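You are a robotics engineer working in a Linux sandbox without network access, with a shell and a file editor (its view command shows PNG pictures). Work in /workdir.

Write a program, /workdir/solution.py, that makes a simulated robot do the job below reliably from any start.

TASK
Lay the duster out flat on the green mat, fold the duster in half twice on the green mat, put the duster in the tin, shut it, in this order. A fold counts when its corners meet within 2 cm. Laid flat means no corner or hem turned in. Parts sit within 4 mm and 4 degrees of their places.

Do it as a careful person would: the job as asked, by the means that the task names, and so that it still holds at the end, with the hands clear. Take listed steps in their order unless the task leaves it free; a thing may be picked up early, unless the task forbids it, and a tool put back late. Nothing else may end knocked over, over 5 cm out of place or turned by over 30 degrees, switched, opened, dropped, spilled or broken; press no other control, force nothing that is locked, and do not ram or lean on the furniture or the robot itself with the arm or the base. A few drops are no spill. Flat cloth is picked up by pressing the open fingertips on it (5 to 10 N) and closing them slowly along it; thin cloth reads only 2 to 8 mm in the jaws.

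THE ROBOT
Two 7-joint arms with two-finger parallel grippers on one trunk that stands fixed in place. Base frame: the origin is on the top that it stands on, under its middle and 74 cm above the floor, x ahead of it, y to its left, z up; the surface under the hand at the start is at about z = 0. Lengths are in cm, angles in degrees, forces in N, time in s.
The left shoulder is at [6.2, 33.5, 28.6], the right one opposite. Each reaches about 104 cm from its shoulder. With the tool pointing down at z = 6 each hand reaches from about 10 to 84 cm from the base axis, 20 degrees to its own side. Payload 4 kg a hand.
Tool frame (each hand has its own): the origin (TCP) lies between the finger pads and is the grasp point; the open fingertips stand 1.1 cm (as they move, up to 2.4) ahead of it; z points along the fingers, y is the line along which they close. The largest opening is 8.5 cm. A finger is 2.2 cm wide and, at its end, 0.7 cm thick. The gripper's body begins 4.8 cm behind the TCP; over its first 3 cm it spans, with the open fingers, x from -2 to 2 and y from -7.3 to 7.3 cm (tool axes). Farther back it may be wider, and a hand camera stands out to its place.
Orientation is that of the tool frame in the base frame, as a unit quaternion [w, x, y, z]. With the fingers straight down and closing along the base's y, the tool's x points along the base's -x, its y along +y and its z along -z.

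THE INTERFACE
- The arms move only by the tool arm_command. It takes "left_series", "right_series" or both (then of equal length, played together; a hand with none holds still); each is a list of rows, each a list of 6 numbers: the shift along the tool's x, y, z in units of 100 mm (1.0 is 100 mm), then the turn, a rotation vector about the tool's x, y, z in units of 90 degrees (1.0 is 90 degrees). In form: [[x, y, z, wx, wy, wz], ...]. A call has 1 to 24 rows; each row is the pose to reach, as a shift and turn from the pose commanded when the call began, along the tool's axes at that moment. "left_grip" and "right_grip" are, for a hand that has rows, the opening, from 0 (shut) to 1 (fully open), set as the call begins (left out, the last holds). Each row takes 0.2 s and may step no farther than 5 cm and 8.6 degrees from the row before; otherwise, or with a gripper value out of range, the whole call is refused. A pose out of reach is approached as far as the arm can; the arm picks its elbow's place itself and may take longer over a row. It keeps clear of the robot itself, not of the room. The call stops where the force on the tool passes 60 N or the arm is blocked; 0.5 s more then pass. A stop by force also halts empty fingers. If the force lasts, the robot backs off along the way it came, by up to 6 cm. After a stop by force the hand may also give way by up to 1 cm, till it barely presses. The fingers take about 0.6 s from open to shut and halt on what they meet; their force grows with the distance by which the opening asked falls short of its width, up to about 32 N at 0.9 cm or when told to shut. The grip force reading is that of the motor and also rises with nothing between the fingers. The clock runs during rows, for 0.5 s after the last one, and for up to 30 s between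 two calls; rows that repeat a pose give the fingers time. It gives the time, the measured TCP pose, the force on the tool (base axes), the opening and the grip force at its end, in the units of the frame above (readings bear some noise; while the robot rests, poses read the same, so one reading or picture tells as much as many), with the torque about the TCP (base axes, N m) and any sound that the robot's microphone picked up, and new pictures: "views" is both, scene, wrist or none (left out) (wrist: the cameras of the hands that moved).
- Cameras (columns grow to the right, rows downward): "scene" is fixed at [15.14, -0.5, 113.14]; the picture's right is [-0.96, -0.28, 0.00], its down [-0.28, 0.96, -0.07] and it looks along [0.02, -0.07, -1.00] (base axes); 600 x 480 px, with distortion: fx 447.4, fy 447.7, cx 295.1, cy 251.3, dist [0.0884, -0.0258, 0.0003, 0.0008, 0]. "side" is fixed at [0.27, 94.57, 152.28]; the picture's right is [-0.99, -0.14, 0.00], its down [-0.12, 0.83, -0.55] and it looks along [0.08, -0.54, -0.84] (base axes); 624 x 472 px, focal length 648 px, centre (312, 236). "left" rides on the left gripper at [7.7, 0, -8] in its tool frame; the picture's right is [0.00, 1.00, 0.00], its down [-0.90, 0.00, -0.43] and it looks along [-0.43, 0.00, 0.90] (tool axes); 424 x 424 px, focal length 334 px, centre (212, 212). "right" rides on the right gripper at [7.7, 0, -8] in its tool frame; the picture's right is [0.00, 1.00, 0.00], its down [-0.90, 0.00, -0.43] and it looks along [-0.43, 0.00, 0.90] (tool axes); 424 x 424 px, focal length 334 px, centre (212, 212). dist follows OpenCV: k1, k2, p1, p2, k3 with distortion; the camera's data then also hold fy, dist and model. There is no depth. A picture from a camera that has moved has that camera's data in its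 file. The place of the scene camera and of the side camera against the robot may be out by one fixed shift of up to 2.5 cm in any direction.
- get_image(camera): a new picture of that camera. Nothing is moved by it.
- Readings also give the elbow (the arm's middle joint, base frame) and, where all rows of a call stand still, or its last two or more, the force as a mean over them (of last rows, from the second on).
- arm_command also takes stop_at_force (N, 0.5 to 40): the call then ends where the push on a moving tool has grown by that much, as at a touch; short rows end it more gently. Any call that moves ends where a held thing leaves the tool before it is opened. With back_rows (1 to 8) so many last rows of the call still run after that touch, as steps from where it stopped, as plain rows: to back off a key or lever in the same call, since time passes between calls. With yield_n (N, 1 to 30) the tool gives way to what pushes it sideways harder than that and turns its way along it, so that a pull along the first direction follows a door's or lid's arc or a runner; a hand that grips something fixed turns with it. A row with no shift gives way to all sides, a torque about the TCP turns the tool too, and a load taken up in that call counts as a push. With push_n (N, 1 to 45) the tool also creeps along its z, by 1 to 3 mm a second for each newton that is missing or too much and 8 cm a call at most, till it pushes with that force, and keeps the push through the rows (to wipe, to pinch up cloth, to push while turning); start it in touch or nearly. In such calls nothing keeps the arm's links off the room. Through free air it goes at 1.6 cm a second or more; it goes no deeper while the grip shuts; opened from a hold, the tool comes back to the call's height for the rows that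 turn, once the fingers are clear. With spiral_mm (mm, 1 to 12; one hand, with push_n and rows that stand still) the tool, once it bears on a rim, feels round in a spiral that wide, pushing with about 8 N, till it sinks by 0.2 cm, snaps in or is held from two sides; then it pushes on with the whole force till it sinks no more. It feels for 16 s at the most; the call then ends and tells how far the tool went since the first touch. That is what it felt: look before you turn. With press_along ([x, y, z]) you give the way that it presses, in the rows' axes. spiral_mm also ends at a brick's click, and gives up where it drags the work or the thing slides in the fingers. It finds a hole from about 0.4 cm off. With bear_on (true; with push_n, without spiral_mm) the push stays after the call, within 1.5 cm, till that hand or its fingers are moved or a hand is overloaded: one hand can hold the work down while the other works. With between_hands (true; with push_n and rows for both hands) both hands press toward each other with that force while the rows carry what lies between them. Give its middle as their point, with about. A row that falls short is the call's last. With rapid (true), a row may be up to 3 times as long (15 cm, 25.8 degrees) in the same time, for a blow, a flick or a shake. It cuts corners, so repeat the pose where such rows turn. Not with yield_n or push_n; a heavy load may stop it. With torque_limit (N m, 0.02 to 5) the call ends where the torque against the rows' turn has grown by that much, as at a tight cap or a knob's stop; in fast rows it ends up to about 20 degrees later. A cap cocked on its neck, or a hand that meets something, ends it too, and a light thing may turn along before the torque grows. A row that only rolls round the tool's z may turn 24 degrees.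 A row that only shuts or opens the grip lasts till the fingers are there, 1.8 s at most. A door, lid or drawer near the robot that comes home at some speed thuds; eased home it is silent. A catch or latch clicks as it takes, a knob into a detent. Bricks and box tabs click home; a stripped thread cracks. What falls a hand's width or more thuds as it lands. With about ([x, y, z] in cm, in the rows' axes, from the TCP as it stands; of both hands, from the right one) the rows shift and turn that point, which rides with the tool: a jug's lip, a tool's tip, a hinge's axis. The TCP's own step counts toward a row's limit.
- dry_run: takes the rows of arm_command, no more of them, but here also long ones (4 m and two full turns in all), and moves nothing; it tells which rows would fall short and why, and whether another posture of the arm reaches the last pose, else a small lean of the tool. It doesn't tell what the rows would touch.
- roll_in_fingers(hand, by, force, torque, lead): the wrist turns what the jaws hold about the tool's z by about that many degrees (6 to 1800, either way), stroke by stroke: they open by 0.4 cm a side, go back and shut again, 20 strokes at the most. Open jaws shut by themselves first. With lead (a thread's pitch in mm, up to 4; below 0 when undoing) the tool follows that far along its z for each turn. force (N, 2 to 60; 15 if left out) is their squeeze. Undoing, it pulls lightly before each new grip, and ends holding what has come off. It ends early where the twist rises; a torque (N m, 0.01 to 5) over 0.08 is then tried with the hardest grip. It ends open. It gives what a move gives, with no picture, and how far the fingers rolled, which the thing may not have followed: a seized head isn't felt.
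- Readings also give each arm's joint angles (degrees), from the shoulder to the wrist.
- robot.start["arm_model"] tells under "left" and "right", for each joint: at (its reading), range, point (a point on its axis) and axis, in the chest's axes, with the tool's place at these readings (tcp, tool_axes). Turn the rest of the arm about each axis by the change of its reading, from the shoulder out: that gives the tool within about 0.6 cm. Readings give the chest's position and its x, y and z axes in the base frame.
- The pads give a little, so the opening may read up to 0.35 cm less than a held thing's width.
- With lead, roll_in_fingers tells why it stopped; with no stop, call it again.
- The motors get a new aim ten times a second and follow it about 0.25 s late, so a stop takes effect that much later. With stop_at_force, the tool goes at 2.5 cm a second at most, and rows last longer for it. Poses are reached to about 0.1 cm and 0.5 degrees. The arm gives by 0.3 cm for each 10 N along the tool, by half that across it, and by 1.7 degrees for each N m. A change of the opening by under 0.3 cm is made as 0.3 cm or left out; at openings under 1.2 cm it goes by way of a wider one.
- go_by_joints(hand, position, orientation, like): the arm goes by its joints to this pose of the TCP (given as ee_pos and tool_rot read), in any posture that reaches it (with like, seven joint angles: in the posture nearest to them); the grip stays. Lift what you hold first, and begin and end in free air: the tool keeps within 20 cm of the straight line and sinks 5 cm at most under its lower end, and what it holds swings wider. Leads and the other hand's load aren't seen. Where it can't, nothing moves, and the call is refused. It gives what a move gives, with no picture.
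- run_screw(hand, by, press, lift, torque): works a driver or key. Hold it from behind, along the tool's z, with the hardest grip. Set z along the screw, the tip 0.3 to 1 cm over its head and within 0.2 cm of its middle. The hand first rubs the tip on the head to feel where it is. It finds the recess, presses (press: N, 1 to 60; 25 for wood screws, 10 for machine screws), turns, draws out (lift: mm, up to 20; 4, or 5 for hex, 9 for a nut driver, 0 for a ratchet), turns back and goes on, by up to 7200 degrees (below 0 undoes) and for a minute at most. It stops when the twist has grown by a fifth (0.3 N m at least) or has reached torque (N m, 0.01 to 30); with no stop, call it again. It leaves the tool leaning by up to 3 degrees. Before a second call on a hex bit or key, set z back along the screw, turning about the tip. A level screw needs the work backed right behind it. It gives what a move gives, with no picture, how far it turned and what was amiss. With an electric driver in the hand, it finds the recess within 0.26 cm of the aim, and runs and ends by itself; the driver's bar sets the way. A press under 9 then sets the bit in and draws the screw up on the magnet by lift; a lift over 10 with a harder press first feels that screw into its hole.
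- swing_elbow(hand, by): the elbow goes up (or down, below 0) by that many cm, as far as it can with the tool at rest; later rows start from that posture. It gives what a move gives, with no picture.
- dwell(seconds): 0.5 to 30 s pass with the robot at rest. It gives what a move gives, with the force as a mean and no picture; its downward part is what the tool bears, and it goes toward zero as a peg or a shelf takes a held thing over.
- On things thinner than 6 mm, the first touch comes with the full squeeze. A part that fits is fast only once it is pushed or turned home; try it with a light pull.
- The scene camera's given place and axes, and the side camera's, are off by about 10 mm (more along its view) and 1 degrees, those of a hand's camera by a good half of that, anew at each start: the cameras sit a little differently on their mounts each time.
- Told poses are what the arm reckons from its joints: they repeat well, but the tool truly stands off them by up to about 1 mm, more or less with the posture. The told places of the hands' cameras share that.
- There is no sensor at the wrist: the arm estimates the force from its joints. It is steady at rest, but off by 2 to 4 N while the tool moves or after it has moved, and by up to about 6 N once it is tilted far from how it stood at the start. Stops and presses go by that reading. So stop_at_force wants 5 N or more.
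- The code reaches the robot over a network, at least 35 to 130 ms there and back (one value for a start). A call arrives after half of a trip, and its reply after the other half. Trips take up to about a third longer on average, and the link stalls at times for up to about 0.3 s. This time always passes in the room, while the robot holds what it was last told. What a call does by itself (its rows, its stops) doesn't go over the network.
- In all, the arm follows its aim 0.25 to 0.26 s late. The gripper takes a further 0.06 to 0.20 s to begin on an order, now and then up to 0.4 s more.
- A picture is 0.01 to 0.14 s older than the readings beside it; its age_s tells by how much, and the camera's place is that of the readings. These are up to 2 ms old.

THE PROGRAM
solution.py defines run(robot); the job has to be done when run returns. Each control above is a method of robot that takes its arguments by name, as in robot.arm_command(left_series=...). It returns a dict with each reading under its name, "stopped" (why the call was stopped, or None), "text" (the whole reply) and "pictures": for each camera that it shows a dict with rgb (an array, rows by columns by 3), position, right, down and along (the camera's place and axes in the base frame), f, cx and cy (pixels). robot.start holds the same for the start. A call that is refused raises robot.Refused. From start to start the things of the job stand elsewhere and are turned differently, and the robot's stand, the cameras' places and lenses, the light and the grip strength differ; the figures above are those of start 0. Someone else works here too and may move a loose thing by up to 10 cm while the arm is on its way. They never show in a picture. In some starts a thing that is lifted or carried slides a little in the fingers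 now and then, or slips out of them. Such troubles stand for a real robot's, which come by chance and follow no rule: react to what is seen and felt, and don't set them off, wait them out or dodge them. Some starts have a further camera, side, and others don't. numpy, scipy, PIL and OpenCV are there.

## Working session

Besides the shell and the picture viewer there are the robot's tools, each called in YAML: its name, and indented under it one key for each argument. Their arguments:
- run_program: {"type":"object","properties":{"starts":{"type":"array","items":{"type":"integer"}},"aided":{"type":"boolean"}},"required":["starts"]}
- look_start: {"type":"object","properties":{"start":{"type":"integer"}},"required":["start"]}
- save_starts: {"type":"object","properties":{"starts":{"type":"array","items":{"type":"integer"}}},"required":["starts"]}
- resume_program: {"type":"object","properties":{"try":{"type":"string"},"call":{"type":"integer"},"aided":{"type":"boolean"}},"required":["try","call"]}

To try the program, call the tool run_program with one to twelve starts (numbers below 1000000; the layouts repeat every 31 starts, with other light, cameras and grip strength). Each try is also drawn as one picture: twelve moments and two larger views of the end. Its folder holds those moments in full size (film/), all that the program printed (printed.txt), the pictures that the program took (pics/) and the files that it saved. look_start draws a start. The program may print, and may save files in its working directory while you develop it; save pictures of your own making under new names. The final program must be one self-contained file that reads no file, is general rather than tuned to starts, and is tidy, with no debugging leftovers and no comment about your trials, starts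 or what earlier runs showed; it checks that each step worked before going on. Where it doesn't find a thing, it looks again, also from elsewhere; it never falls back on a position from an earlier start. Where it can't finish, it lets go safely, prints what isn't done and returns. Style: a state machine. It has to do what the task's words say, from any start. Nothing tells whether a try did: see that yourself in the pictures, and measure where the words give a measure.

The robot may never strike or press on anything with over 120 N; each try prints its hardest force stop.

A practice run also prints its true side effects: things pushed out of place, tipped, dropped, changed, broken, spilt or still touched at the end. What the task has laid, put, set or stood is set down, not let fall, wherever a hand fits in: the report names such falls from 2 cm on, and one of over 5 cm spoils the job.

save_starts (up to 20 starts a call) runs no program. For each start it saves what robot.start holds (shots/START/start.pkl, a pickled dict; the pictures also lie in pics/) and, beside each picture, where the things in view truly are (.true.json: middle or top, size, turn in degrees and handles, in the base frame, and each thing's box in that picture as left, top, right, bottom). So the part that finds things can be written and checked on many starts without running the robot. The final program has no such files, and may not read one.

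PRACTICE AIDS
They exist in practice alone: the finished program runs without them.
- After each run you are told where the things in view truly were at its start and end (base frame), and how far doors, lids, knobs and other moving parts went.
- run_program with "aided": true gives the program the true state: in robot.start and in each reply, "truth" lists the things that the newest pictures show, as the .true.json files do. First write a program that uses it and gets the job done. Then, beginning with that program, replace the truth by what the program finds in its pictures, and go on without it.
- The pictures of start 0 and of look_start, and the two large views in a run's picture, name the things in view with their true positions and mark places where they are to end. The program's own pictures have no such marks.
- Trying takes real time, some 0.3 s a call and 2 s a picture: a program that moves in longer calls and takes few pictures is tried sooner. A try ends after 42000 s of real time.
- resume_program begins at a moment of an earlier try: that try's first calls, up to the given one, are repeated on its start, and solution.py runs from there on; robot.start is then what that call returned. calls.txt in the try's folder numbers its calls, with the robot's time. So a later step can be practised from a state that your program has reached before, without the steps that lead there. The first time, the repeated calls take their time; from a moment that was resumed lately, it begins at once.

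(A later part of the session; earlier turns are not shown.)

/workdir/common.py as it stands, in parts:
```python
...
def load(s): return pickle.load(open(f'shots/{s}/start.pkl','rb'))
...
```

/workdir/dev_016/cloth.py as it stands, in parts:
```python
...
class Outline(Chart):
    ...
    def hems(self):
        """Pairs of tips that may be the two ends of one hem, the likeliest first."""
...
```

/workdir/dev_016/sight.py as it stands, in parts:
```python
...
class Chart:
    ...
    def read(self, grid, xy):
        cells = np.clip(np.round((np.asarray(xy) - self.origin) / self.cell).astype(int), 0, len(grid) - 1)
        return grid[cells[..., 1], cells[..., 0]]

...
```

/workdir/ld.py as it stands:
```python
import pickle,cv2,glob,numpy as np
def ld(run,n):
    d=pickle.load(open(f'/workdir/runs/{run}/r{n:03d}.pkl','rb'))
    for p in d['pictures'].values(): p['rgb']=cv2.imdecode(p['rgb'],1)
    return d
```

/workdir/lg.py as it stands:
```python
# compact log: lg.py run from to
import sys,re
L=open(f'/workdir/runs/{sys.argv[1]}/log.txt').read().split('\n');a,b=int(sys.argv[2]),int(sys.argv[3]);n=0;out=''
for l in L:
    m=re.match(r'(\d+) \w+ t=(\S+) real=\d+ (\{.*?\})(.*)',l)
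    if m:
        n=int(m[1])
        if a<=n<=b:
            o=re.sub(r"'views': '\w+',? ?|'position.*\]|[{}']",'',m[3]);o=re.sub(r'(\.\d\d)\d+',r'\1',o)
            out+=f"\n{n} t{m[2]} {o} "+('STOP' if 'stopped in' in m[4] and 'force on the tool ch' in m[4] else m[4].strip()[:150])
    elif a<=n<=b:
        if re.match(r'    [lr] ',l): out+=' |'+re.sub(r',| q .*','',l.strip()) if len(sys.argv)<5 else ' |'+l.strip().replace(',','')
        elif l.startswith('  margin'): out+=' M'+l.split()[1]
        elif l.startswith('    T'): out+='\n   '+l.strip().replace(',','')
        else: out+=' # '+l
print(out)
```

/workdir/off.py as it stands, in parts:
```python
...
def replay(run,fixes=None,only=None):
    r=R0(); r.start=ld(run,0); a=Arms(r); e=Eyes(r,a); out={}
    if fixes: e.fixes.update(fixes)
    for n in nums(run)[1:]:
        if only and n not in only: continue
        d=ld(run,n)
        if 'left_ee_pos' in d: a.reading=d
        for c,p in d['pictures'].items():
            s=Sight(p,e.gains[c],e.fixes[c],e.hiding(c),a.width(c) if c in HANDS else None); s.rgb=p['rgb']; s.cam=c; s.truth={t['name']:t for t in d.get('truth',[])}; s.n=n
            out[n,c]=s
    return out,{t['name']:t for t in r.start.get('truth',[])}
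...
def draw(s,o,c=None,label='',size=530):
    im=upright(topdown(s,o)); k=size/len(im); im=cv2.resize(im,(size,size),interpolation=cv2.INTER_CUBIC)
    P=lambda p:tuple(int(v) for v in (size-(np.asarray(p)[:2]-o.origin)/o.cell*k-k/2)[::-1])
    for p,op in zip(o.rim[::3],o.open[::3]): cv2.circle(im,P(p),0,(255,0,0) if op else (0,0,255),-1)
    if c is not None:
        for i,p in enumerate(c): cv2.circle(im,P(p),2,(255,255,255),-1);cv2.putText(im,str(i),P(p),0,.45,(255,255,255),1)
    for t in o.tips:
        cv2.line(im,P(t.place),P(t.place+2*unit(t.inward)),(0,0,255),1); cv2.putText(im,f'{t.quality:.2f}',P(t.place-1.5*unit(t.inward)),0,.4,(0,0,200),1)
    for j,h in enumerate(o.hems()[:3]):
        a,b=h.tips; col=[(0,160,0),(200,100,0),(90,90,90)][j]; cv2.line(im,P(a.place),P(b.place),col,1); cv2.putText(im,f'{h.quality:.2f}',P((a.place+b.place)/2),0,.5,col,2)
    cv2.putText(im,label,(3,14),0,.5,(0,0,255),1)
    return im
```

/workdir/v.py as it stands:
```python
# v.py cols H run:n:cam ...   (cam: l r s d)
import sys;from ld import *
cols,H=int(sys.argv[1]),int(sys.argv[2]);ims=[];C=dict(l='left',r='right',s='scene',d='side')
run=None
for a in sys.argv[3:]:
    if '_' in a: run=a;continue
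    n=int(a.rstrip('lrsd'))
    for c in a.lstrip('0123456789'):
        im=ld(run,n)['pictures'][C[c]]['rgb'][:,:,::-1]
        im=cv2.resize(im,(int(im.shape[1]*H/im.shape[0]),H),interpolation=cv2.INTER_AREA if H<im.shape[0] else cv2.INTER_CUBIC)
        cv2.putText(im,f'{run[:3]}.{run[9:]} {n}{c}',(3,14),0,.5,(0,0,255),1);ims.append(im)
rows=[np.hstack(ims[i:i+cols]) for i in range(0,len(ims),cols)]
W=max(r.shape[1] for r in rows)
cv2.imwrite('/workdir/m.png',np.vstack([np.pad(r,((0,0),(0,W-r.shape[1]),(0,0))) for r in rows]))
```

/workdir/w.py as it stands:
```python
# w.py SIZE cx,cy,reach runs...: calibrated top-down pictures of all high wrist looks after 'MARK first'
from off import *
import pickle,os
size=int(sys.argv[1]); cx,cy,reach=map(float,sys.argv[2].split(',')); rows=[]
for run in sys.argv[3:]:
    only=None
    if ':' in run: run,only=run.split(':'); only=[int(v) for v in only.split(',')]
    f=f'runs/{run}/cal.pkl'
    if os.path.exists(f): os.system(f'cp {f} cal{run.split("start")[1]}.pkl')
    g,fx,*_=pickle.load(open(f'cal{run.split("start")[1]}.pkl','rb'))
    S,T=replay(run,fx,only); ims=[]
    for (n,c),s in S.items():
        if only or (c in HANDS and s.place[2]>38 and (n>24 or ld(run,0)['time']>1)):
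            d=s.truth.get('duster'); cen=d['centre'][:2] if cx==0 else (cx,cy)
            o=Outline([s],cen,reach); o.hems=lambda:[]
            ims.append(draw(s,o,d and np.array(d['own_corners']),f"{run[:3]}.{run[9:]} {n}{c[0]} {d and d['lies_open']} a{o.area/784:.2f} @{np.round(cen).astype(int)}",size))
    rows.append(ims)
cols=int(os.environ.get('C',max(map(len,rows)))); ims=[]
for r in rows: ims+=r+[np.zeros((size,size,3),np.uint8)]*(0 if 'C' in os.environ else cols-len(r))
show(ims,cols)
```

```bash
cd /workdir; python3 lg.py 017_start35 0 100; head -5 runs/017_start35/calls.txt; tail -3 runs/017_start35/calls.txt; tail -4 runs/017_start35/log.txt;  C=5 python3 w.py 380 20,14,24 017_start35
```

```text
   T [[2.5 21.8 1.6] [15.5 -1.6 0.4] [38.6 8.4 0.1] [26.9 33.0 0.4]] top 2.0 open 0.94 M2.6
1 t179.8   |l [20.09 61.94 28.35] F [1.5 -0.4 0.4] w 8.53 0.0
2 t180.9 right_grip: 1.0  |r [15.53 16.86 37.88] F [2.2 -0.9 -1.0] w 8.53 0.1
3 t181.7   |r [15.59 16.78 37.89] F [2.0 -1.9 -1.5] w 8.53 0.1
   T [[2.5 21.8 1.6] [15.5 -1.6 0.4] [38.6 8.4 0.1] [26.9 33.0 0.4]] top 2.0 open 0.94 # MARK tug [20.32784868 15.43853129] 115.22038411232371 [15.46917075 15.85360247] 110.80515484129722 -4.74527170587999 0.9647704081632654 [([39.0, 8.5], np.float64(0.98)), ([27.1, 33.8], np.float64(0.99)), ([1.4, 22.0], np.float64(0.67)), ([15.5, -2.0], np.float64(0.86))] M3.9
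4 t185.0 right_grip: 0.23  |r [14.92 -3.72 13.53] F [2.0 -1.8 -2.0] w 2.02 0.0
5 t185.8   |r [14.93 -3.68 13.57] F [2.0 -1.8 -1.9] w 2.02 0.0
   T [[2.5 21.8 1.6] [15.5 -1.6 0.4] [38.6 8.4 0.1] [26.9 33.0 0.4]] top 2.0 open 0.94
6 t187.6   |r [16.51 0.94 3.54] F [0.2 -2.5 -0.3] w 2.02 0.0
7 t189.1 stop_at_force: 5 STOP |r [16.59 1.05 2.79] F [0.4 -1.3 1.3] w 2.02 0.1
8 t190.1 push_n: 4.7  |r [16.59 1.05 2.77] F [0.0 -1.7 5.7] w 2.02 0.2 M2.1
9 t192.8 push_n: 4.7  |r [10.35 1.54 3.05] F [5.4 -1.1 2.8] w 2.05 0.8 M0.9
10 t195.2   |r [10.58 1.13 12.49] F [-0.1 -1.7 -2.5] w 2.02 0.1 M0.6
11 t198.6 right_grip: 1.0  |r [15.34 15.88 37.88] F [0.9 -0.2 -1.6] w 8.53 0.0
12 t199.4   |r [15.34 15.86 37.87] F [1.0 -0.2 -1.6] w 8.53 0.2
   T [[2.6 21.8 1.7] [7.9 -1.2 1.0] [34.9 4.6 0.2] [27.6 31.4 0.4]] top 2.5 open 0.93 # MARK tug [18.26010561 14.61906673] 105.57073365854204 [15.47013803 15.85335442] 110.79905715458969 -1.2632083073108547 0.9685331632653064 [([35.3, 4.7], np.float64(0.87)), ([27.8, 32.0], np.float64(0.99)), ([1.3, 22.1], np.float64(0.63)), ([7.0, 8.5], np.float64(0.0))] M1.1
13 t202.3 right_grip: 0.23  |r [4.32 20.29 13.56] F [1.3 -0.7 -1.1] w 2.05 0.1
14 t203.2   |r [4.28 20.24 13.55] F [1.2 -0.8 -0.7] w 2.05 0.1
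   T [[2.6 21.8 1.7] [7.9 -1.2 1.0] [34.9 4.6 0.2] [27.6 31.4 0.4]] top 2.5 open 0.93
15 t204.8   |r [4.22 20.35 3.57] F [-0.7 -3.0 -1.6] w 2.05 0.1
16 t206.2 stop_at_force: 5 STOP |r [4.31 20.29 2.87] F [-0.4 -0.2 0.4] w 2.05 0.0
17 t207.2 push_n: 4.0  |r [4.3 20.32 2.84] F [-0.1 -2.4 5.1] w 2.05 0.3
18 t209.1 push_n: 4.0  |r [0.67 22.24 2.85] F [3.4 -3.1 1.4] w 2.05 0.1
19 t210.6   |r [0.58 21.86 12.51] F [-0.2 -1.7 -2.5] w 2.05 0.0 M3.3
20 t213.4 right_grip: 1.0  |r [13.77 15.88 37.87] F [1.1 -0.5 -0.7] w 8.53 0.1
21 t214.2   |r [13.78 15.86 37.9] F [0.9 -0.1 0.3] w 8.53 0.0
   T [[0.0 23.9 1.7] [7.5 -1.6 0.5] [33.2 5.4 0.3] [25.3 31.5 0.4]] top 1.7 open 0.97 # MARK tug [16.22982118 15.04143506] 106.76754673668772 [15.46908897 15.85333626] 110.80561786938665 0.4790750097975245 0.9991581632653063 [([33.7, 5.4], np.float64(0.96)), ([25.5, 32.3], np.float64(1.0)), ([-1.2, 24.5], np.float64(0.49))] M2.7
22 t217.4 right_grip: 0.23  |r [21.51 25.12 13.51] F [0.4 -1.7 -0.8] w 2.02 0.0
23 t218.2   |r [21.54 25.08 13.54] F [0.5 -2.3 -2.4] w 2.02 0.1
   T [[0.0 23.9 1.7] [7.5 -1.6 0.5] [33.2 5.4 0.3] [25.3 31.5 0.4]] top 1.7 open 0.97
24 t220.1   |r [24.08 29.49 3.59] F [1.4 -2.2 -1.1] w 2.02 0.0
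25 t221.7 stop_at_force: 5 STOP |r [24.03 29.49 2.82] F [-0.4 -2.1 -0.3] w 2.02 0.1
26 t222.7 push_n: 4.0  |r [24.03 29.5 2.79] F [-1.1 -4.4 4.7] w 2.02 0.2
27 t223.7 push_n: 4.0  |r [22.62 30.88 2.77] F [4.0 -3.0 4.3] w 2.05 0.6
28 t224.9   |r [22.3 30.87 12.51] F [0.9 -2.2 -3.7] w 2.02 0.0 M2.5
29 t228.0 right_grip: 1.0  |r [13.76 10.73 37.78] F [1.2 -2.3 -0.9] w 8.53 0.1
30 t228.8   |r [13.78 10.77 37.76] F [1.2 -2.2 -0.8] w 8.53 0.0
   T [[0.0 24.0 1.7] [7.5 -1.6 0.5] [33.6 6.9 0.3] [24.0 32.8 0.5]] top 1.7 open 0.97 # MARK tug [16.04776215 15.45210208] 19.909169244832466 [15.46910291 15.85372434] 20.80555951060805 0.24698872849601017 1.0069260204081636 [([34.1, 6.9], np.float64(0.9)), ([24.1, 33.4], np.float64(0.97)), ([-1.1, 24.4], np.float64(0.44))] M1.3
31 t234.9 right_grip: 0.42  |r [2.18 10.78 9.72] F [2.6 -1.4 -0.8] w 3.56 0.1
32 t235.8   |r [2.19 10.73 9.74] F [2.7 -1.3 -0.9] w 3.56 0.1
   T [[0.0 24.0 1.7] [7.5 -1.6 0.5] [33.6 6.9 0.3] [24.0 32.8 0.5]] top 1.7 open 0.97
33 t240.0 hand: left,   |l [30.06 20.47 18.29] F [0.4 0.1 1.0] w 8.53 0.0
34 t241.7 left_grip: 0.42  |l [30.02 20.49 9.68] F [0.5 -0.7 1.0] w 3.64 0.1
35 t242.5   |l [30.03 20.49 9.7] F [0.4 -0.7 0.9] w 3.64 0.1
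   T [[0.0 24.0 1.7] [7.5 -1.6 0.5] [33.6 6.9 0.3] [24.0 32.8 0.5]] top 1.7 open 0.97
36 t243.6   |r [5.11 11.68 5.67] F [0.2 -2.5 0.1] w 3.56 0.0
37 t244.4 right_grip: 0.42  |r [5.13 11.5 3.67] F [-0.3 -2.4 0.3] w 3.56 0.1
   T [[0.0 24.0 1.7] [7.5 -1.6 0.5] [33.6 6.9 0.3] [24.0 32.8 0.5]] top 1.7 open 0.97
38 t246.0 stop_at_force: 5 STOP |r [5.2 11.73 2.68] F [0.6 0.2 -0.1] w 3.6 0.4
39 t247.2 push_n: 7.8  |r [5.19 11.76 2.63] F [1.1 -2.1 9.3] w 3.64 1.2
40 t253.8 right_grip: 0.0, push_n: 7.8  |r [5.16 11.89 2.76] F [1.1 -0.8 5.9] w 0.32 3.5
   T [[-0.5 22.5 1.7] [6.7 -0.5 0.5] [33.4 6.8 0.3] [24.0 32.8 0.5]] top 1.7 open 0.96
41 t254.8   |l [27.16 19.45 5.71] F [-0.6 -0.7 0.9] w 3.64 0.0
42 t255.8 left_grip: 0.42  |l [27.23 19.47 3.68] F [0.3 -1.7 -0.4] w 3.64 0.1
   T [[-0.5 22.5 1.7] [6.7 -0.5 0.5] [33.4 6.8 0.3] [24.0 32.8 0.5]] top 1.7 open 0.96 M0.2
43 t257.3 stop_at_force: 5 STOP |l [27.25 19.42 2.66] F [0.2 0.0 3.9] w 3.64 0.2 M0.6
44 t258.6 push_n: 7.1  |l [27.26 19.4 2.64] F [1.9 1.7 7.2] w 3.67 0.5 M0.9
45 t265.2 left_grip: 0.0, push_n: 7.1  |l [27.26 19.38 2.76] F [0.0 -1.7 6.6] w 0.29 9.5
   T [[-0.4 22.5 1.7] [7.0 -0.4 0.5] [33.4 8.4 0.3] [24.9 31.6 0.6]] top 1.7 open 0.92 # MARK lift
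46 t267.3   |l [27.17 19.38 17.07] F [-0.1 0.4 0.0] w 0.29 9.4 |r [5.19 11.8 17.28] F [-1.5 -1.9 -1.6] w 0.25 31.2
   T [[3.5 12.8 2.9] [3.5 10.4 2.5] [29.3 19.3 2.1] [28.6 21.0 2.4]] top 16.1 open 0.1 M2.4
47 t271.0   |l [14.63 24.32 17.23] F [0.1 -0.1 0.7] w 0.29 9.6 |r [13.64 1.33 17.28] F [-0.3 -0.4 -3.0] w 0.25 31.3
   T [[12.6 0.5 2.9] [14.9 -0.6 2.6] [13.3 26.9 2.6] [12.3 26.8 2.9]] top 16.3 open 0.11 # MARK lay M1.9
48 t274.4   |l [33.05 24.64 3.02] F [0.1 -0.2 0.4] w 0.29 9.7 |r [32.11 1.93 3.25] F [2.3 0.9 0.6] w 0.25 30.7
   T [[20.7 -0.7 1.8] [21.1 -1.2 0.3] [19.5 25.9 0.4] [19.5 26.1 0.5]] top 2.5 open 0.49
49 t276.3 left_grip: 0.29, right_grip: 0.29  |l [32.95 24.65 3.1] F [-0.7 0.1 1.7] w 2.45 0.2 |r [32.02 1.89 3.18] F [1.6 -0.4 -2.0] w 2.52 0.1
   T [[20.6 -0.7 1.8] [21.1 -1.2 0.3] [19.5 25.9 0.3] [19.5 26.1 0.5]] top 2.5 open 0.5
50 t277.8   |l [36.97 24.68 12.1] F [0.2 -0.4 1.9] w 2.48 0.0 |r [35.77 1.85 12.21] F [1.3 0.2 -3.1] w 2.52 0.2
   T [[20.6 -0.8 1.8] [21.1 -1.2 0.3] [19.5 25.9 0.3] [19.5 26.1 0.5]] top 2.1 open 0.51 M1.7
51 t283.0   |l [19.8 61.87 28.32] F [-0.1 -0.8 0.7] w 2.48 0.0 M3.3
52 t285.9 right_grip: 1.0  |r [29.89 11.78 37.81] F [0.0 -1.3 -2.5] w 8.53 0.1
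53 t286.7   |r [29.88 11.77 37.77] F [0.4 -1.6 -2.4] w 8.53 0.1
   T [[20.6 -0.8 1.8] [21.1 -1.2 0.3] [19.5 25.9 0.3] [19.5 26.1 0.5]] top 2.1 open 0.51 # MARK folded 0.5240178571428573 # 
1 9.0 s go_by_joints
2 9.1 s get_image
3 12.4 s arm_command
4 15.6 s arm_command
5 19.7 s arm_command
119 283.0 s arm_command
120 285.9 s arm_command
121 286.7 s arm_command
53 arm_ t=286.7 real=809 {'views': 'wrist'}  
    r [29.88, 11.77, 37.77] F [0.4, -1.6, -2.4] w 8.53 0.1 q [37, 36, -33, 51, 0, 101, 100] e [26, -19, 63]
    T [[20.6, -0.8, 1.8], [21.1, -1.2, 0.3], [19.5, 25.9, 0.3], [19.5, 26.1, 0.5]] top 2.1 open 0.51 
MARK folded 0.5240178571428573Traceback (most recent call last):
  File "/workdir/w.py", line 11, in <module>
    S,T=replay(run,fx,only); ims=[]
        ~~~~~~^^^^^^^^^^^^^
  File "/workdir/off.py", line 14, in replay
    s=Sight(p,e.gains[c],e.fixes[c],e.hiding(c),a.width(c) if c in HANDS else None); s.rgb=p['rgb']; s.cam=c; s.truth={t['name']:t for t in d.get('truth',[])}; s.n=n
              ~~~~~~~^^^
KeyError: 'left'
```

View /workdir/m.png

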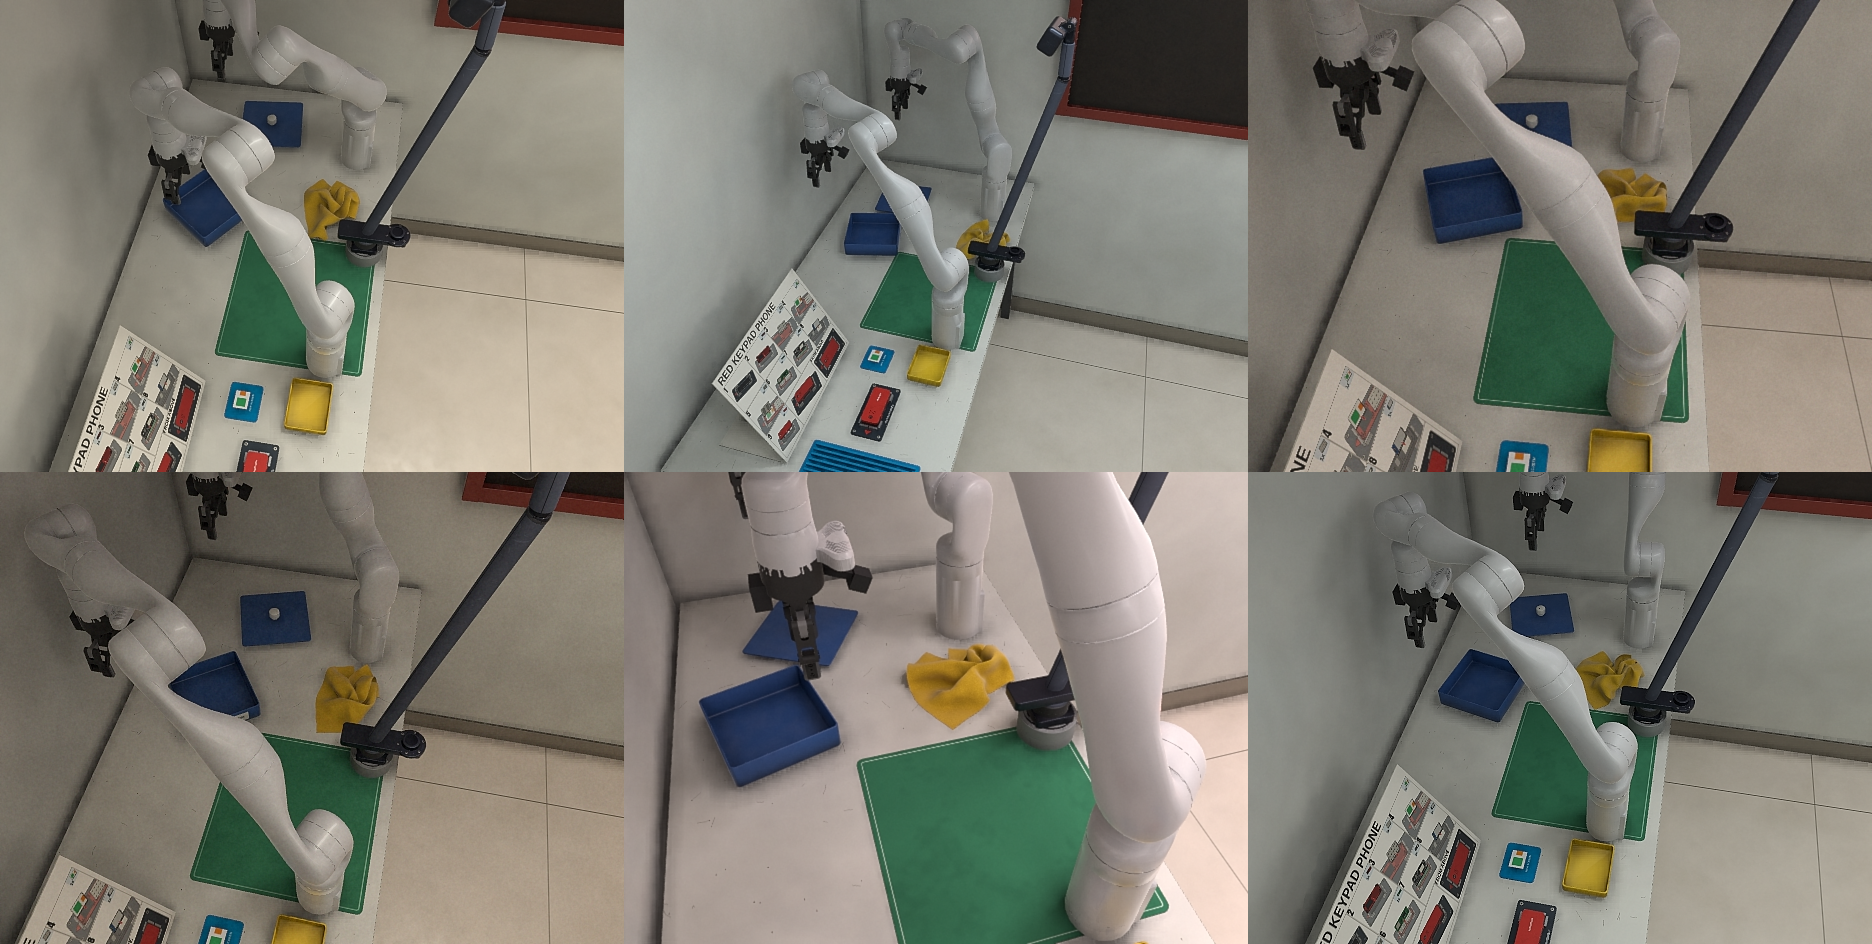

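View /workdir/runs/017_start35/film.png

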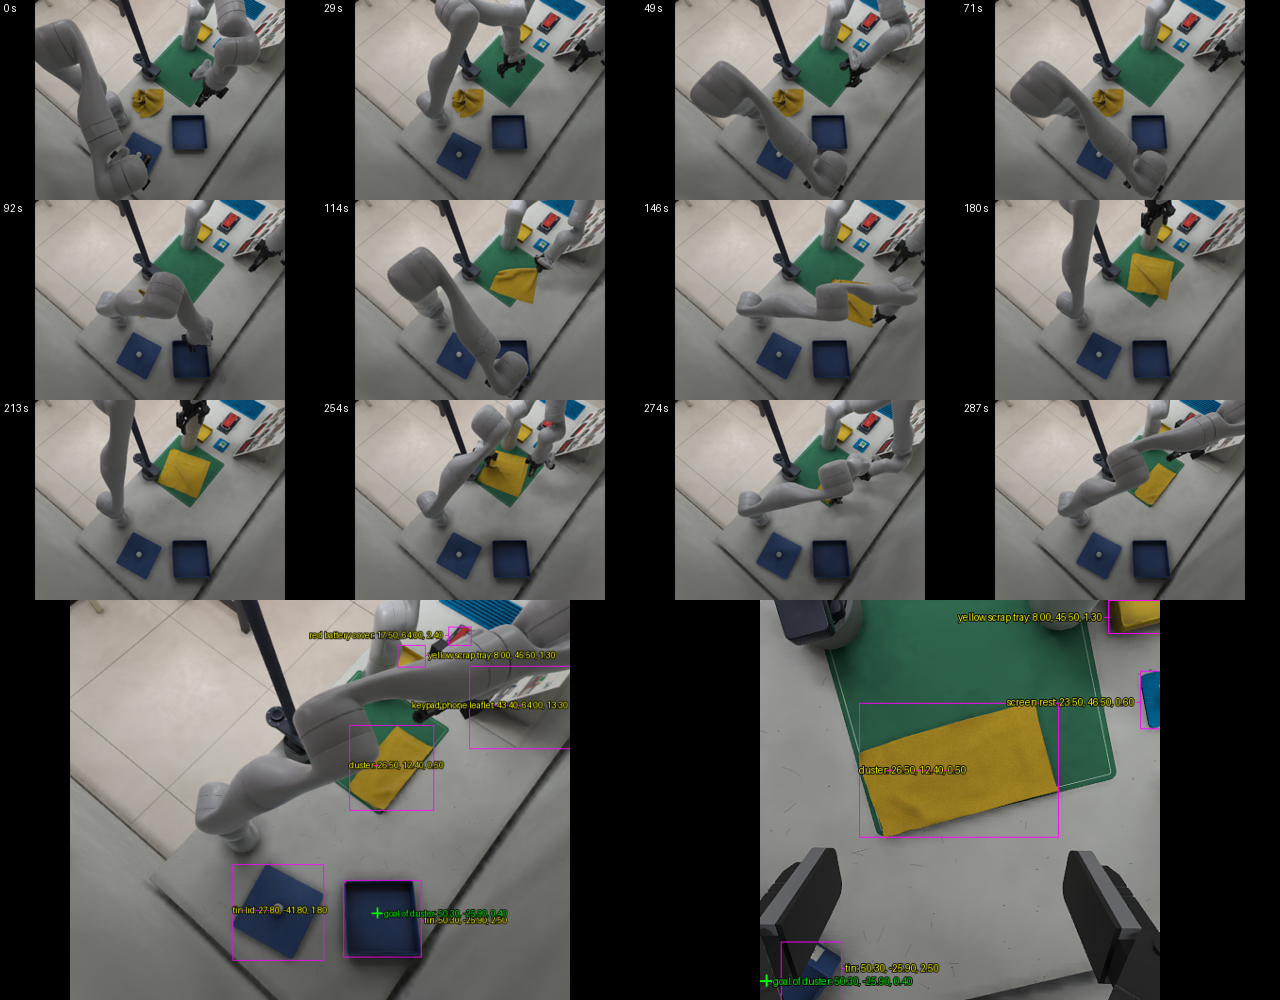

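```bash
cd /workdir; python3 - <<'E'
s=open('off.py').read()
s=s.replace("    if fixes: e.fixes.update(fixes)\n","    if fixes: e.fixes.update(fixes)\n    if r.start['time']>1:\n        import pickle; e.gains=pickle.load(open(f'/workdir/cal{run.split(\"start\")[1]}.pkl','rb'))[0]\n")
a=s.index("    for j,h in enumerate(o.hems()"); b=s.index("    cv2.putText(im,label")
s=s[:a]+s[b:]
open('off.py','w').write(s)
E
C=5 python3 w.py 380 18,14,24 017_start35; cp m.png m1.png; python3 v.py 5 380 017_start35 14r 38r 40r 45l 46lr 48lr 49r 50r; python3 -c "
import cv2,numpy as np
a=cv2.imread('m1.png');b=cv2.imread('m.png');cv2.imwrite('m.png',np.vstack([a,b]))" || python3 v.py 5 380 017_start35 14r 37r 40r 45l 46lr 48lr 49r 50r; python3 -c "
import cv2,numpy as np
a=cv2.imread('m1.png');b=cv2.imread('m.png');cv2.imwrite('m.png',np.vstack([a,b]))"
```

```text
Traceback (most recent call last):
  File "/workdir/v.py", line 9, in <module>
    im=ld(run,n)['pictures'][C[c]]['rgb'][:,:,::-1]
       ~~^^^^^^^
  File "/workdir/ld.py", line 3, in ld
    d=pickle.load(open(f'/workdir/runs/{run}/r{n:03d}.pkl','rb'))
                  ~~~~^^^^^^^^^^^^^^^^^^^^^^^^^^^^^^^^^^^^^^^^^^
FileNotFoundError: [Errno 2] No such file or directory: '/workdir/runs/017_start35/r038.pkl'
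```

View /workdir/m.png

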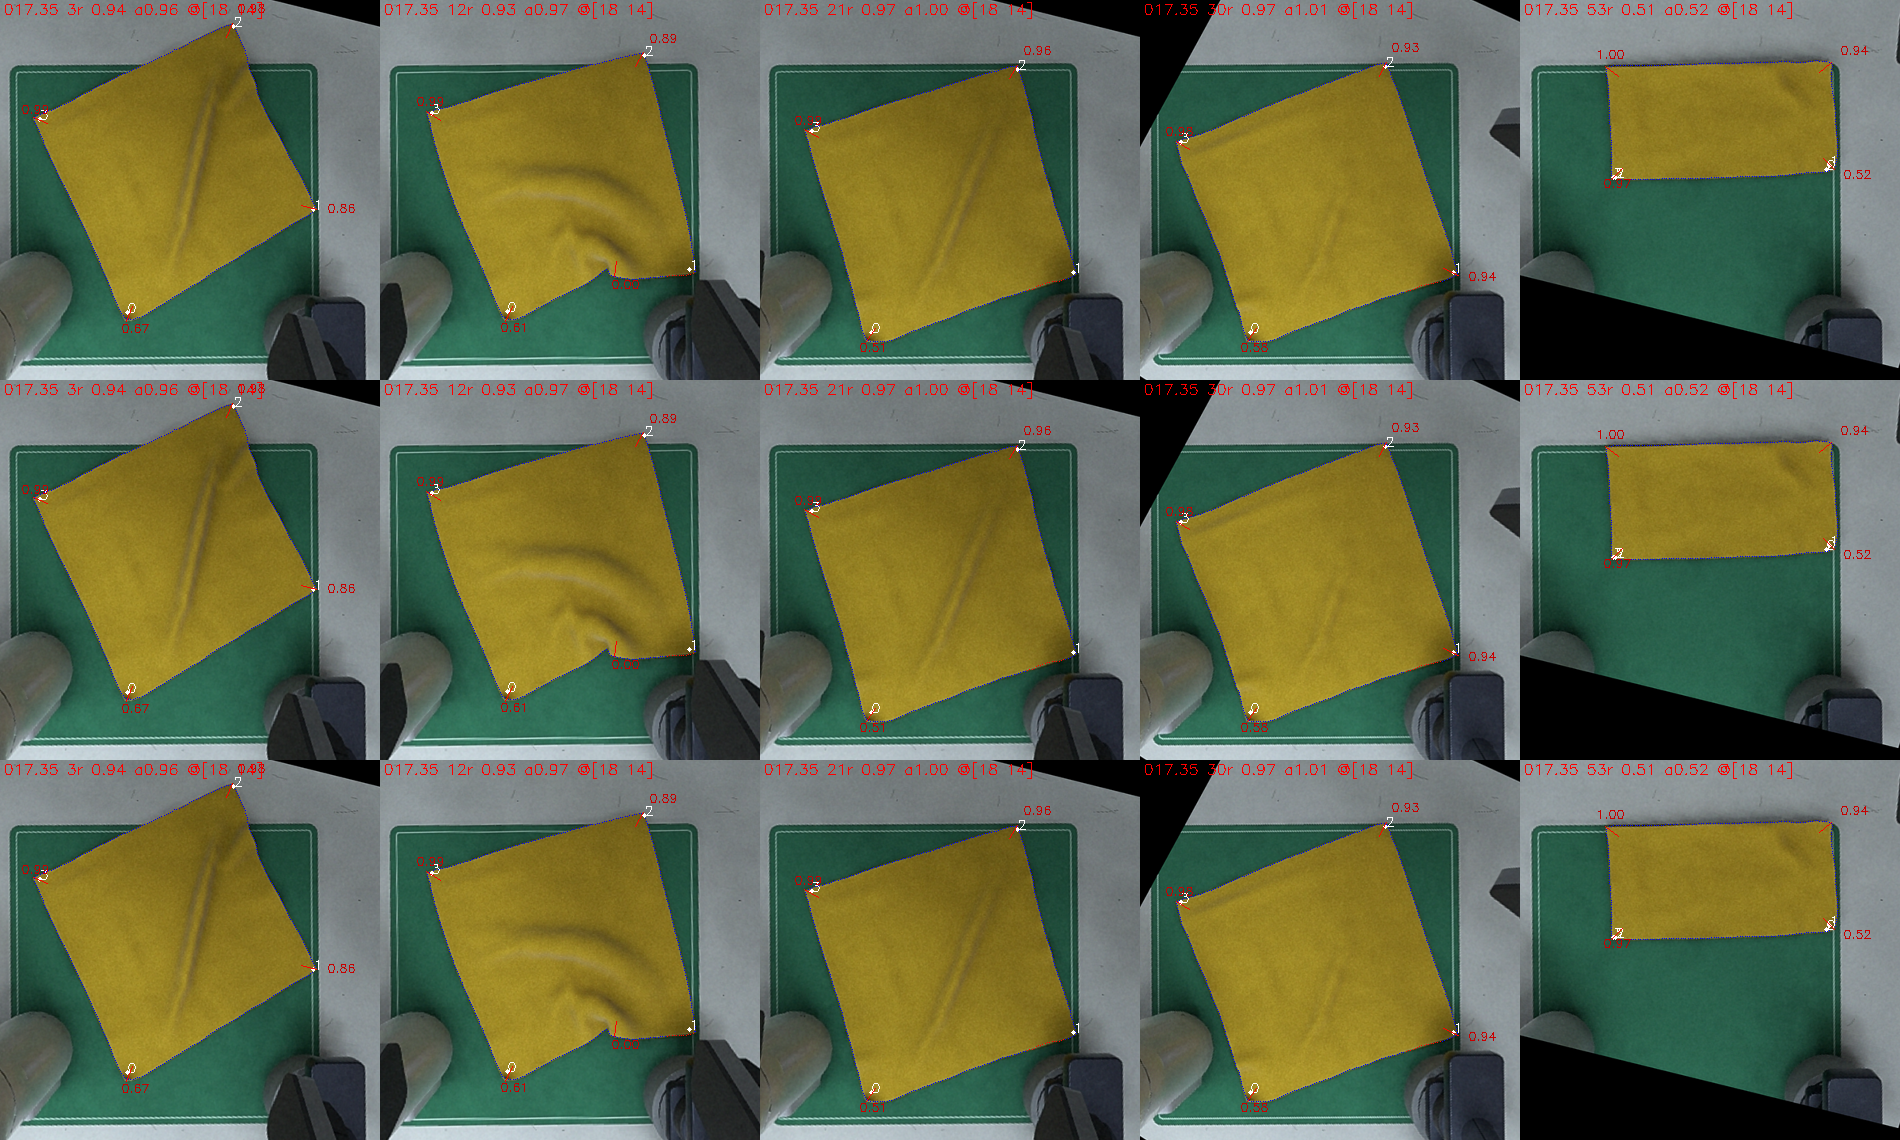

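```bash
cd /workdir; ls runs/017_start35/*.pkl | tr '\n' ' ' | sed 's/runs.017_start35.//g'; python3 v.py 4 480 017_start35 14r 32r 40r 45l 46lr 48r 50r
```

```text
r000.pkl r003.pkl r005.pkl r012.pkl r014.pkl r021.pkl r023.pkl r030.pkl r032.pkl r035.pkl r037.pkl r040.pkl r042.pkl r045.pkl r046.pkl r047.pkl r048.pkl r049.pkl r050.pkl r053.pkl 
```

View /workdir/m.png

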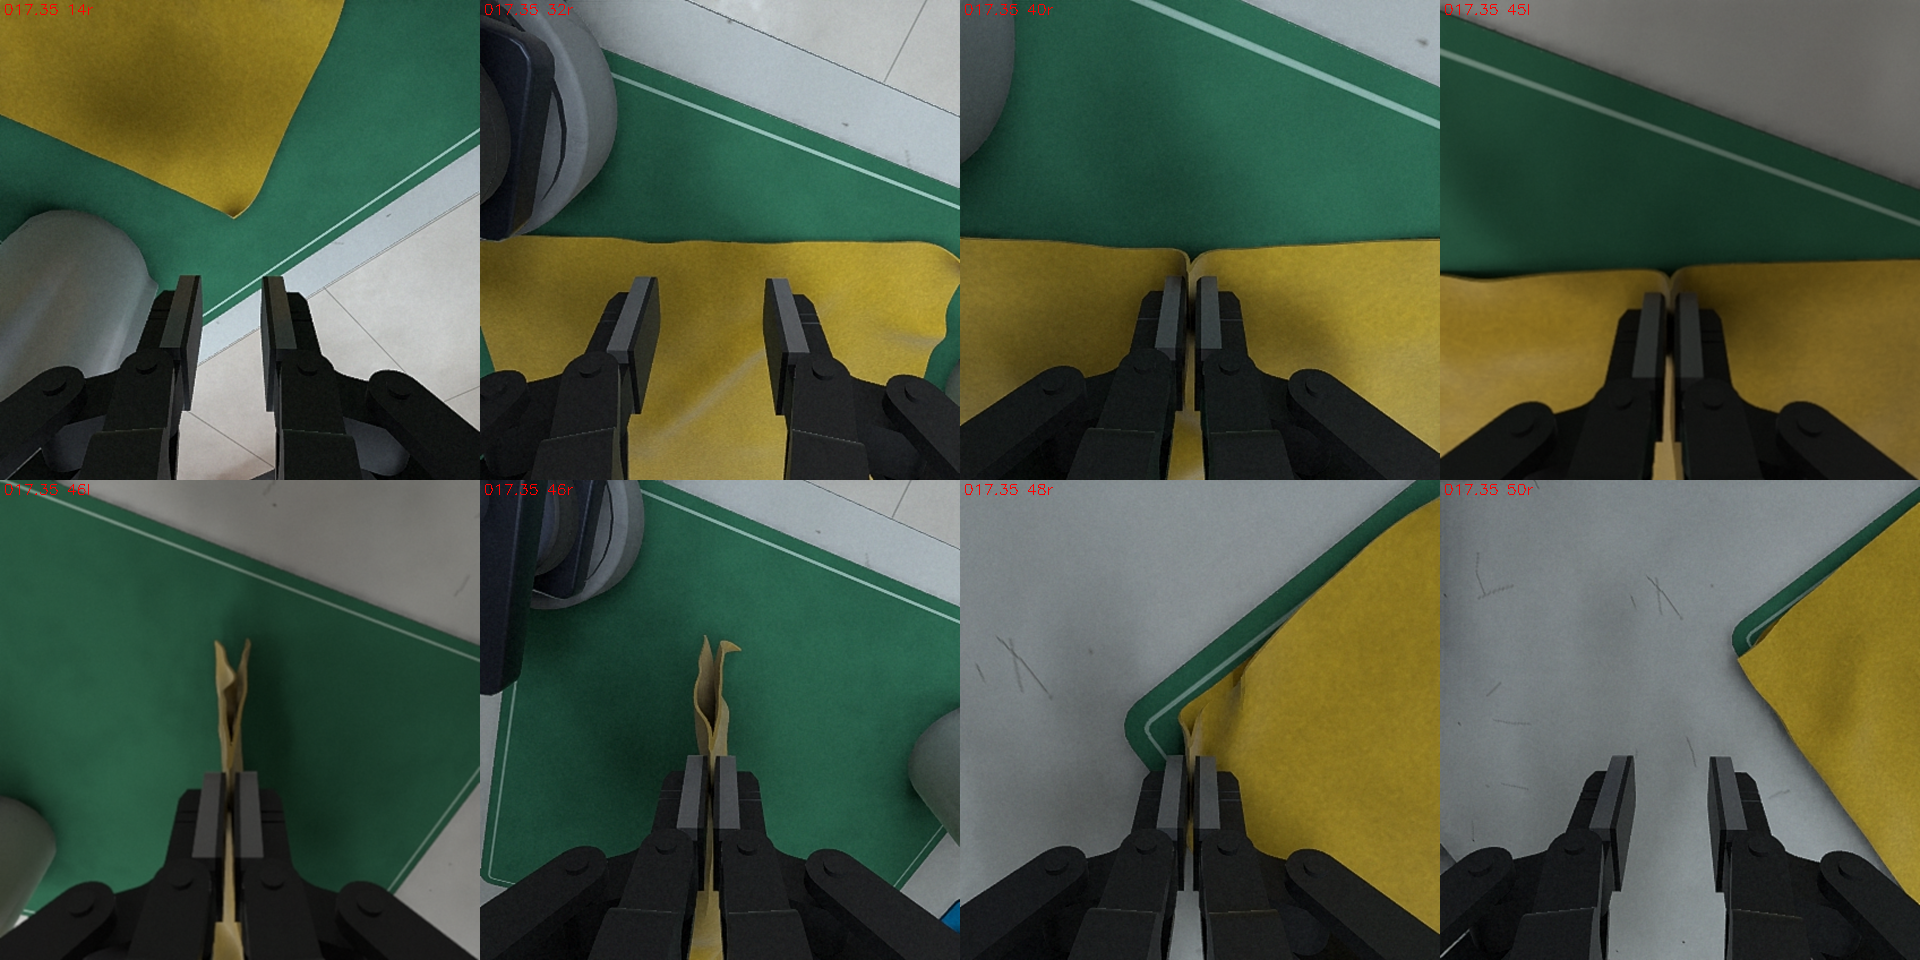

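```bash
cd /workdir; for d in runs/01[0-6]_*; do echo -n "$d "; grep '^    T' $d/log.txt | tail -1; done; grep '^    T' runs/016_start35/log.txt | uniq | cut -c1-130; python3 - <<'E'
import json
for n in range(31):
    t=[t for t in json.load(open(f'shots/{n}/pics/000_scene.true.json'))['things'] if t['name']=='duster'][0]
    print(n,t['own_corners'],t['lies_open'])
E
```

```text
runs/010_start34     T [[36.3, 6.4, 1.3], [23.3, 27.6, 0.3], [38.7, 18.4, 0.1], [32.0, 20.8, 0.3]] top 5.6 open 0.37 
runs/011_start34     T [[37.1, 13.5, 0.1], [14.9, 2.1, 0.3], [1.9, 20.5, 2.8], [26.7, 27.3, 1.9]] top 2.8 open 0.79 
runs/012_start34     T [[21.5, 33.2, 0.5], [0.4, 22.1, 0.8], [5.2, 2.7, 0.4], [30.5, 13.7, 0.5]] top 2.8 open 0.87 
runs/013_start34     T [[37.1, 8.5, 0.1], [24.2, 30.8, 1.8], [28.1, 25.9, 1.0], [27.3, 33.0, 0.3]] top 4.6 open 0.3 
runs/014_start0     T [[6.0, -10.5, 0.1], [10.5, -23.5, 0.1], [14.7, -23.5, 0.1], [12.4, -1.9, 0.3]] top 5.4 open 0.33 
runs/014_start1     T [[0.4, -10.9, 0.1], [0.7, -24.5, 0.1], [6.0, -25.1, 3.4], [10.7, -6.0, 0.1]] top 5.3 open 0.35 
runs/014_start2     T [[2.1, -11.6, 0.1], [3.3, -24.8, 0.1], [6.3, -25.8, 1.2], [14.4, -6.0, 0.1]] top 6.0 open 0.36 
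runs/014_start27     T [[2.5, -13.4, 0.1], [6.7, -24.6, 1.6], [12.6, -24.0, 0.1], [10.4, -2.3, 0.2]] top 6.5 open 0.34 
runs/014_start4     T [[5.4, -13.0, 0.1], [11.1, -24.6, 0.6], [14.1, -25.8, 0.5], [13.3, -2.4, 0.1]] top 5.5 open 0.39 
runs/014_start8     T [[4.8, -12.3, 0.2], [8.7, -26.4, 0.5], [11.3, -25.2, 2.4], [14.7, -4.0, 0.2]] top 5.8 open 0.33 
runs/015_start1     T [[0.4, -10.9, 0.1], [0.7, -24.5, 0.1], [6.0, -25.1, 3.4], [10.7, -6.0, 0.1]] top 5.3 open 0.35 
runs/015_start31     T [[32.8, 1.2, 30.3], [12.1, -8.7, 29.5], [14.5, -10.4, 6.9], [31.2, 2.3, 11.1]] top 33.2 open 0.19 
runs/015_start35     T [[5.4, -13.0, 0.1], [11.1, -24.6, 0.6], [14.1, -25.8, 0.5], [13.3, -2.4, 0.1]] top 5.5 open 0.39 
runs/015_start66     T [[35.3, 2.4, 23.7], [24.5, -0.1, 10.5], [31.5, -3.6, 0.1], [33.8, -0.5, 4.1]] top 28.6 open 0.15 
runs/015_start8     T [[11.8, 12.5, 0.6], [2.1, 8.9, 11.5], [6.7, -4.1, 0.8], [16.9, 12.9, 0.5]] top 17.3 open 0.27 
runs/015_start94     T [[0.4, -10.9, 0.1], [0.7, -24.5, 0.1], [6.0, -25.1, 3.4], [10.7, -6.0, 0.1]] top 5.3 open 0.35 
runs/016_start1     T [[0.7, 22.0, 0.7], [23.1, 8.1, 0.3], [37.5, 9.1, 1.0], [23.7, 27.1, 0.3]] top 2.9 open 0.73 
runs/016_start31     T [[7.4, 20.3, 0.3], [14.2, 2.1, 0.4], [37.8, 14.9, 0.1], [28.2, 29.7, 1.4]] top 2.1 open 0.76 
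runs/016_start35     T [[2.5, 21.8, 1.6], [15.5, -1.6, 0.4], [38.6, 8.4, 0.1], [26.9, 33.0, 0.4]] top 2.0 open 0.94 
runs/016_start4     T [[0.3, 21.2, 0.9], [10.5, 1.5, 0.4], [35.4, 10.6, 1.8], [24.5, 27.6, 0.8]] top 4.0 open 0.66 
runs/016_start58     T [[4.7, -10.0, 0.1], [7.6, -23.6, 1.2], [17.2, -22.0, 0.1], [10.6, -0.6, 0.3]] top 5.5 open 0.41 
runs/016_start8     T [[0.6, 21.9, 1.7], [15.1, -0.2, 0.4], [36.3, 7.1, 0.1], [25.9, 29.8, 1.0]] top 2.7 open 0.77 
    T [[5.4, -13.0, 0.1], [11.1, -24.6, 0.6], [14.1, -25.8, 0.5], [13.3, -2.4, 0.1]] top 5.5 open 0.39 
    T [[21.8, 14.2, 0.4], [16.4, -0.2, 0.4], [42.6, 8.6, 0.1], [32.8, 32.0, 1.6]] top 3.2 open 0.68 
    T [[21.8, 14.3, 0.3], [16.5, -0.2, 0.4], [42.6, 8.4, 0.1], [33.1, 33.0, 0.5]] top 3.3 open 0.71 
    T [[24.2, 14.3, 1.8], [33.1, -4.9, 0.2], [59.5, 3.7, 0.1], [45.4, 27.5, 0.2]] top 3.8 open 0.87 
    T [[24.2, 14.3, 1.8], [33.1, -4.9, 0.2], [59.3, 3.7, 0.1], [45.4, 27.5, 0.2]] top 3.8 open 0.86 
    T [[2.0, 22.0, 0.8], [15.6, -1.7, 0.4], [38.7, 8.3, 0.1], [27.2, 32.9, 0.4]] top 2.0 open 0.94 
    T [[2.5, 21.8, 1.6], [15.5, -1.6, 0.4], [38.6, 8.4, 0.1], [26.9, 33.0, 0.4]] top 2.0 open 0.94 
0 [[6.0, -10.5, 0.1], [10.5, -23.5, 0.1], [14.7, -23.5, 0.1], [12.4, -1.9, 0.3]] 0.33
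1 [[0.4, -10.9, 0.1], [0.7, -24.5, 0.1], [6.0, -25.1, 3.4], [10.7, -6.0, 0.1]] 0.35
2 [[2.1, -11.6, 0.1], [3.3, -24.8, 0.1], [6.3, -25.8, 1.2], [14.4, -6.0, 0.1]] 0.36
3 [[6.0, -12.4, 0.1], [7.4, -27.2, 0.3], [13.6, -26.5, 0.1], [16.1, -3.4, 0.2]] 0.4
4 [[5.4, -13.0, 0.1], [11.1, -24.6, 0.6], [14.1, -25.8, 0.5], [13.3, -2.4, 0.1]] 0.39
5 [[2.5, -15.2, 0.1], [7.8, -26.5, 0.1], [8.5, -26.4, 0.5], [12.1, -3.9, 0.1]] 0.3
6 [[7.0, -12.4, 0.1], [9.1, -23.9, 0.1], [10.9, -25.6, 0.1], [14.6, -5.8, 0.1]] 0.33
7 [[3.7, -15.0, 0.1], [9.0, -26.4, 0.1], [13.0, -25.5, 0.3], [14.0, -2.2, 0.5]] 0.38
8 [[4.8, -12.3, 0.2], [8.7, -26.4, 0.5], [11.3, -25.2, 2.4], [14.7, -4.0, 0.2]] 0.33
9 [[5.1, -11.8, 0.1], [12.5, -23.7, 0.1], [12.6, -24.7, 0.1], [13.1, -2.9, 0.3]] 0.33
10 [[7.5, -13.6, 0.1], [4.7, -24.4, 0.4], [7.4, -26.1, 0.1], [15.8, -4.5, 0.1]] 0.36
11 [[6.2, -13.6, 0.1], [5.0, -26.4, 2.2], [8.5, -26.6, 0.1], [14.1, -4.7, 0.1]] 0.35
12 [[4.2, -14.1, 0.1], [10.2, -26.0, 0.5], [14.6, -26.5, 0.1], [15.7, -4.3, 0.1]] 0.4
13 [[5.2, -12.3, 0.1], [7.0, -22.9, 2.4], [15.6, -25.1, 0.7], [14.3, -2.1, 0.1]] 0.37
14 [[6.4, -14.6, 0.1], [10.1, -27.7, 0.6], [17.0, -27.5, 0.2], [15.0, -5.8, 0.2]] 0.35
15 [[6.7, -13.1, 0.1], [5.7, -26.5, 0.1], [8.9, -26.9, 0.1], [12.5, -7.2, 0.1]] 0.32
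16 [[2.0, -12.1, 0.1], [3.5, -24.8, 0.2], [3.7, -22.7, 0.3], [14.1, -4.4, 0.2]] 0.27
17 [[4.5, -13.2, 0.1], [4.4, -25.8, 0.2], [6.6, -27.1, 0.1], [14.0, -6.1, 0.1]] 0.34
18 [[1.4, -11.7, 0.1], [3.3, -25.5, 0.5], [10.5, -27.0, 2.5], [10.3, -3.1, 0.1]] 0.38
19 [[6.4, -14.6, 0.1], [10.1, -27.7, 0.6], [17.0, -27.5, 0.2], [15.0, -5.8, 0.2]] 0.35
20 [[4.9, -11.6, 0.1], [5.7, -23.6, 0.2], [12.4, -27.9, 0.1], [15.7, -4.9, 0.2]] 0.35
21 [[5.4, -10.1, 0.1], [6.1, -22.1, 1.2], [11.0, -24.4, 3.0], [14.9, -2.1, 0.1]] 0.35
22 [[4.3, -12.2, 0.1], [3.0, -26.5, 0.1], [9.0, -27.5, 0.1], [12.1, -6.0, 0.1]] 0.35
23 [[-1.2, -15.0, 0.8], [3.2, -25.9, 0.1], [3.2, -25.8, 0.3], [8.8, -6.4, 0.1]] 0.22
24 [[-0.3, -13.9, 0.1], [-0.1, -26.7, 0.2], [2.4, -25.2, 2.5], [12.0, -6.0, 0.2]] 0.32
25 [[5.2, -14.0, 0.1], [11.4, -25.3, 0.6], [14.9, -25.4, 0.1], [15.5, -3.2, 0.4]] 0.38
26 [[0.2, -12.2, 0.1], [1.0, -27.2, 0.1], [7.6, -26.9, 0.1], [11.6, -5.5, 0.2]] 0.34
27 [[2.5, -13.4, 0.1], [6.7, -24.6, 1.6], [12.6, -24.0, 0.1], [10.4, -2.3, 0.2]] 0.34
28 [[2.6, -13.0, 0.1], [7.7, -24.1, 0.1], [9.5, -24.4, 0.1], [14.7, -2.1, 0.3]] 0.38
29 [[3.3, -11.7, 0.1], [3.3, -24.4, 0.1], [2.1, -23.9, 0.2], [16.4, -9.0, 0.3]] 0.26
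30 [[-0.7, -15.0, 0.1], [4.2, -27.1, 0.8], [9.6, -25.7, 0.1], [8.7, -4.5, 0.1]] 0.34
```

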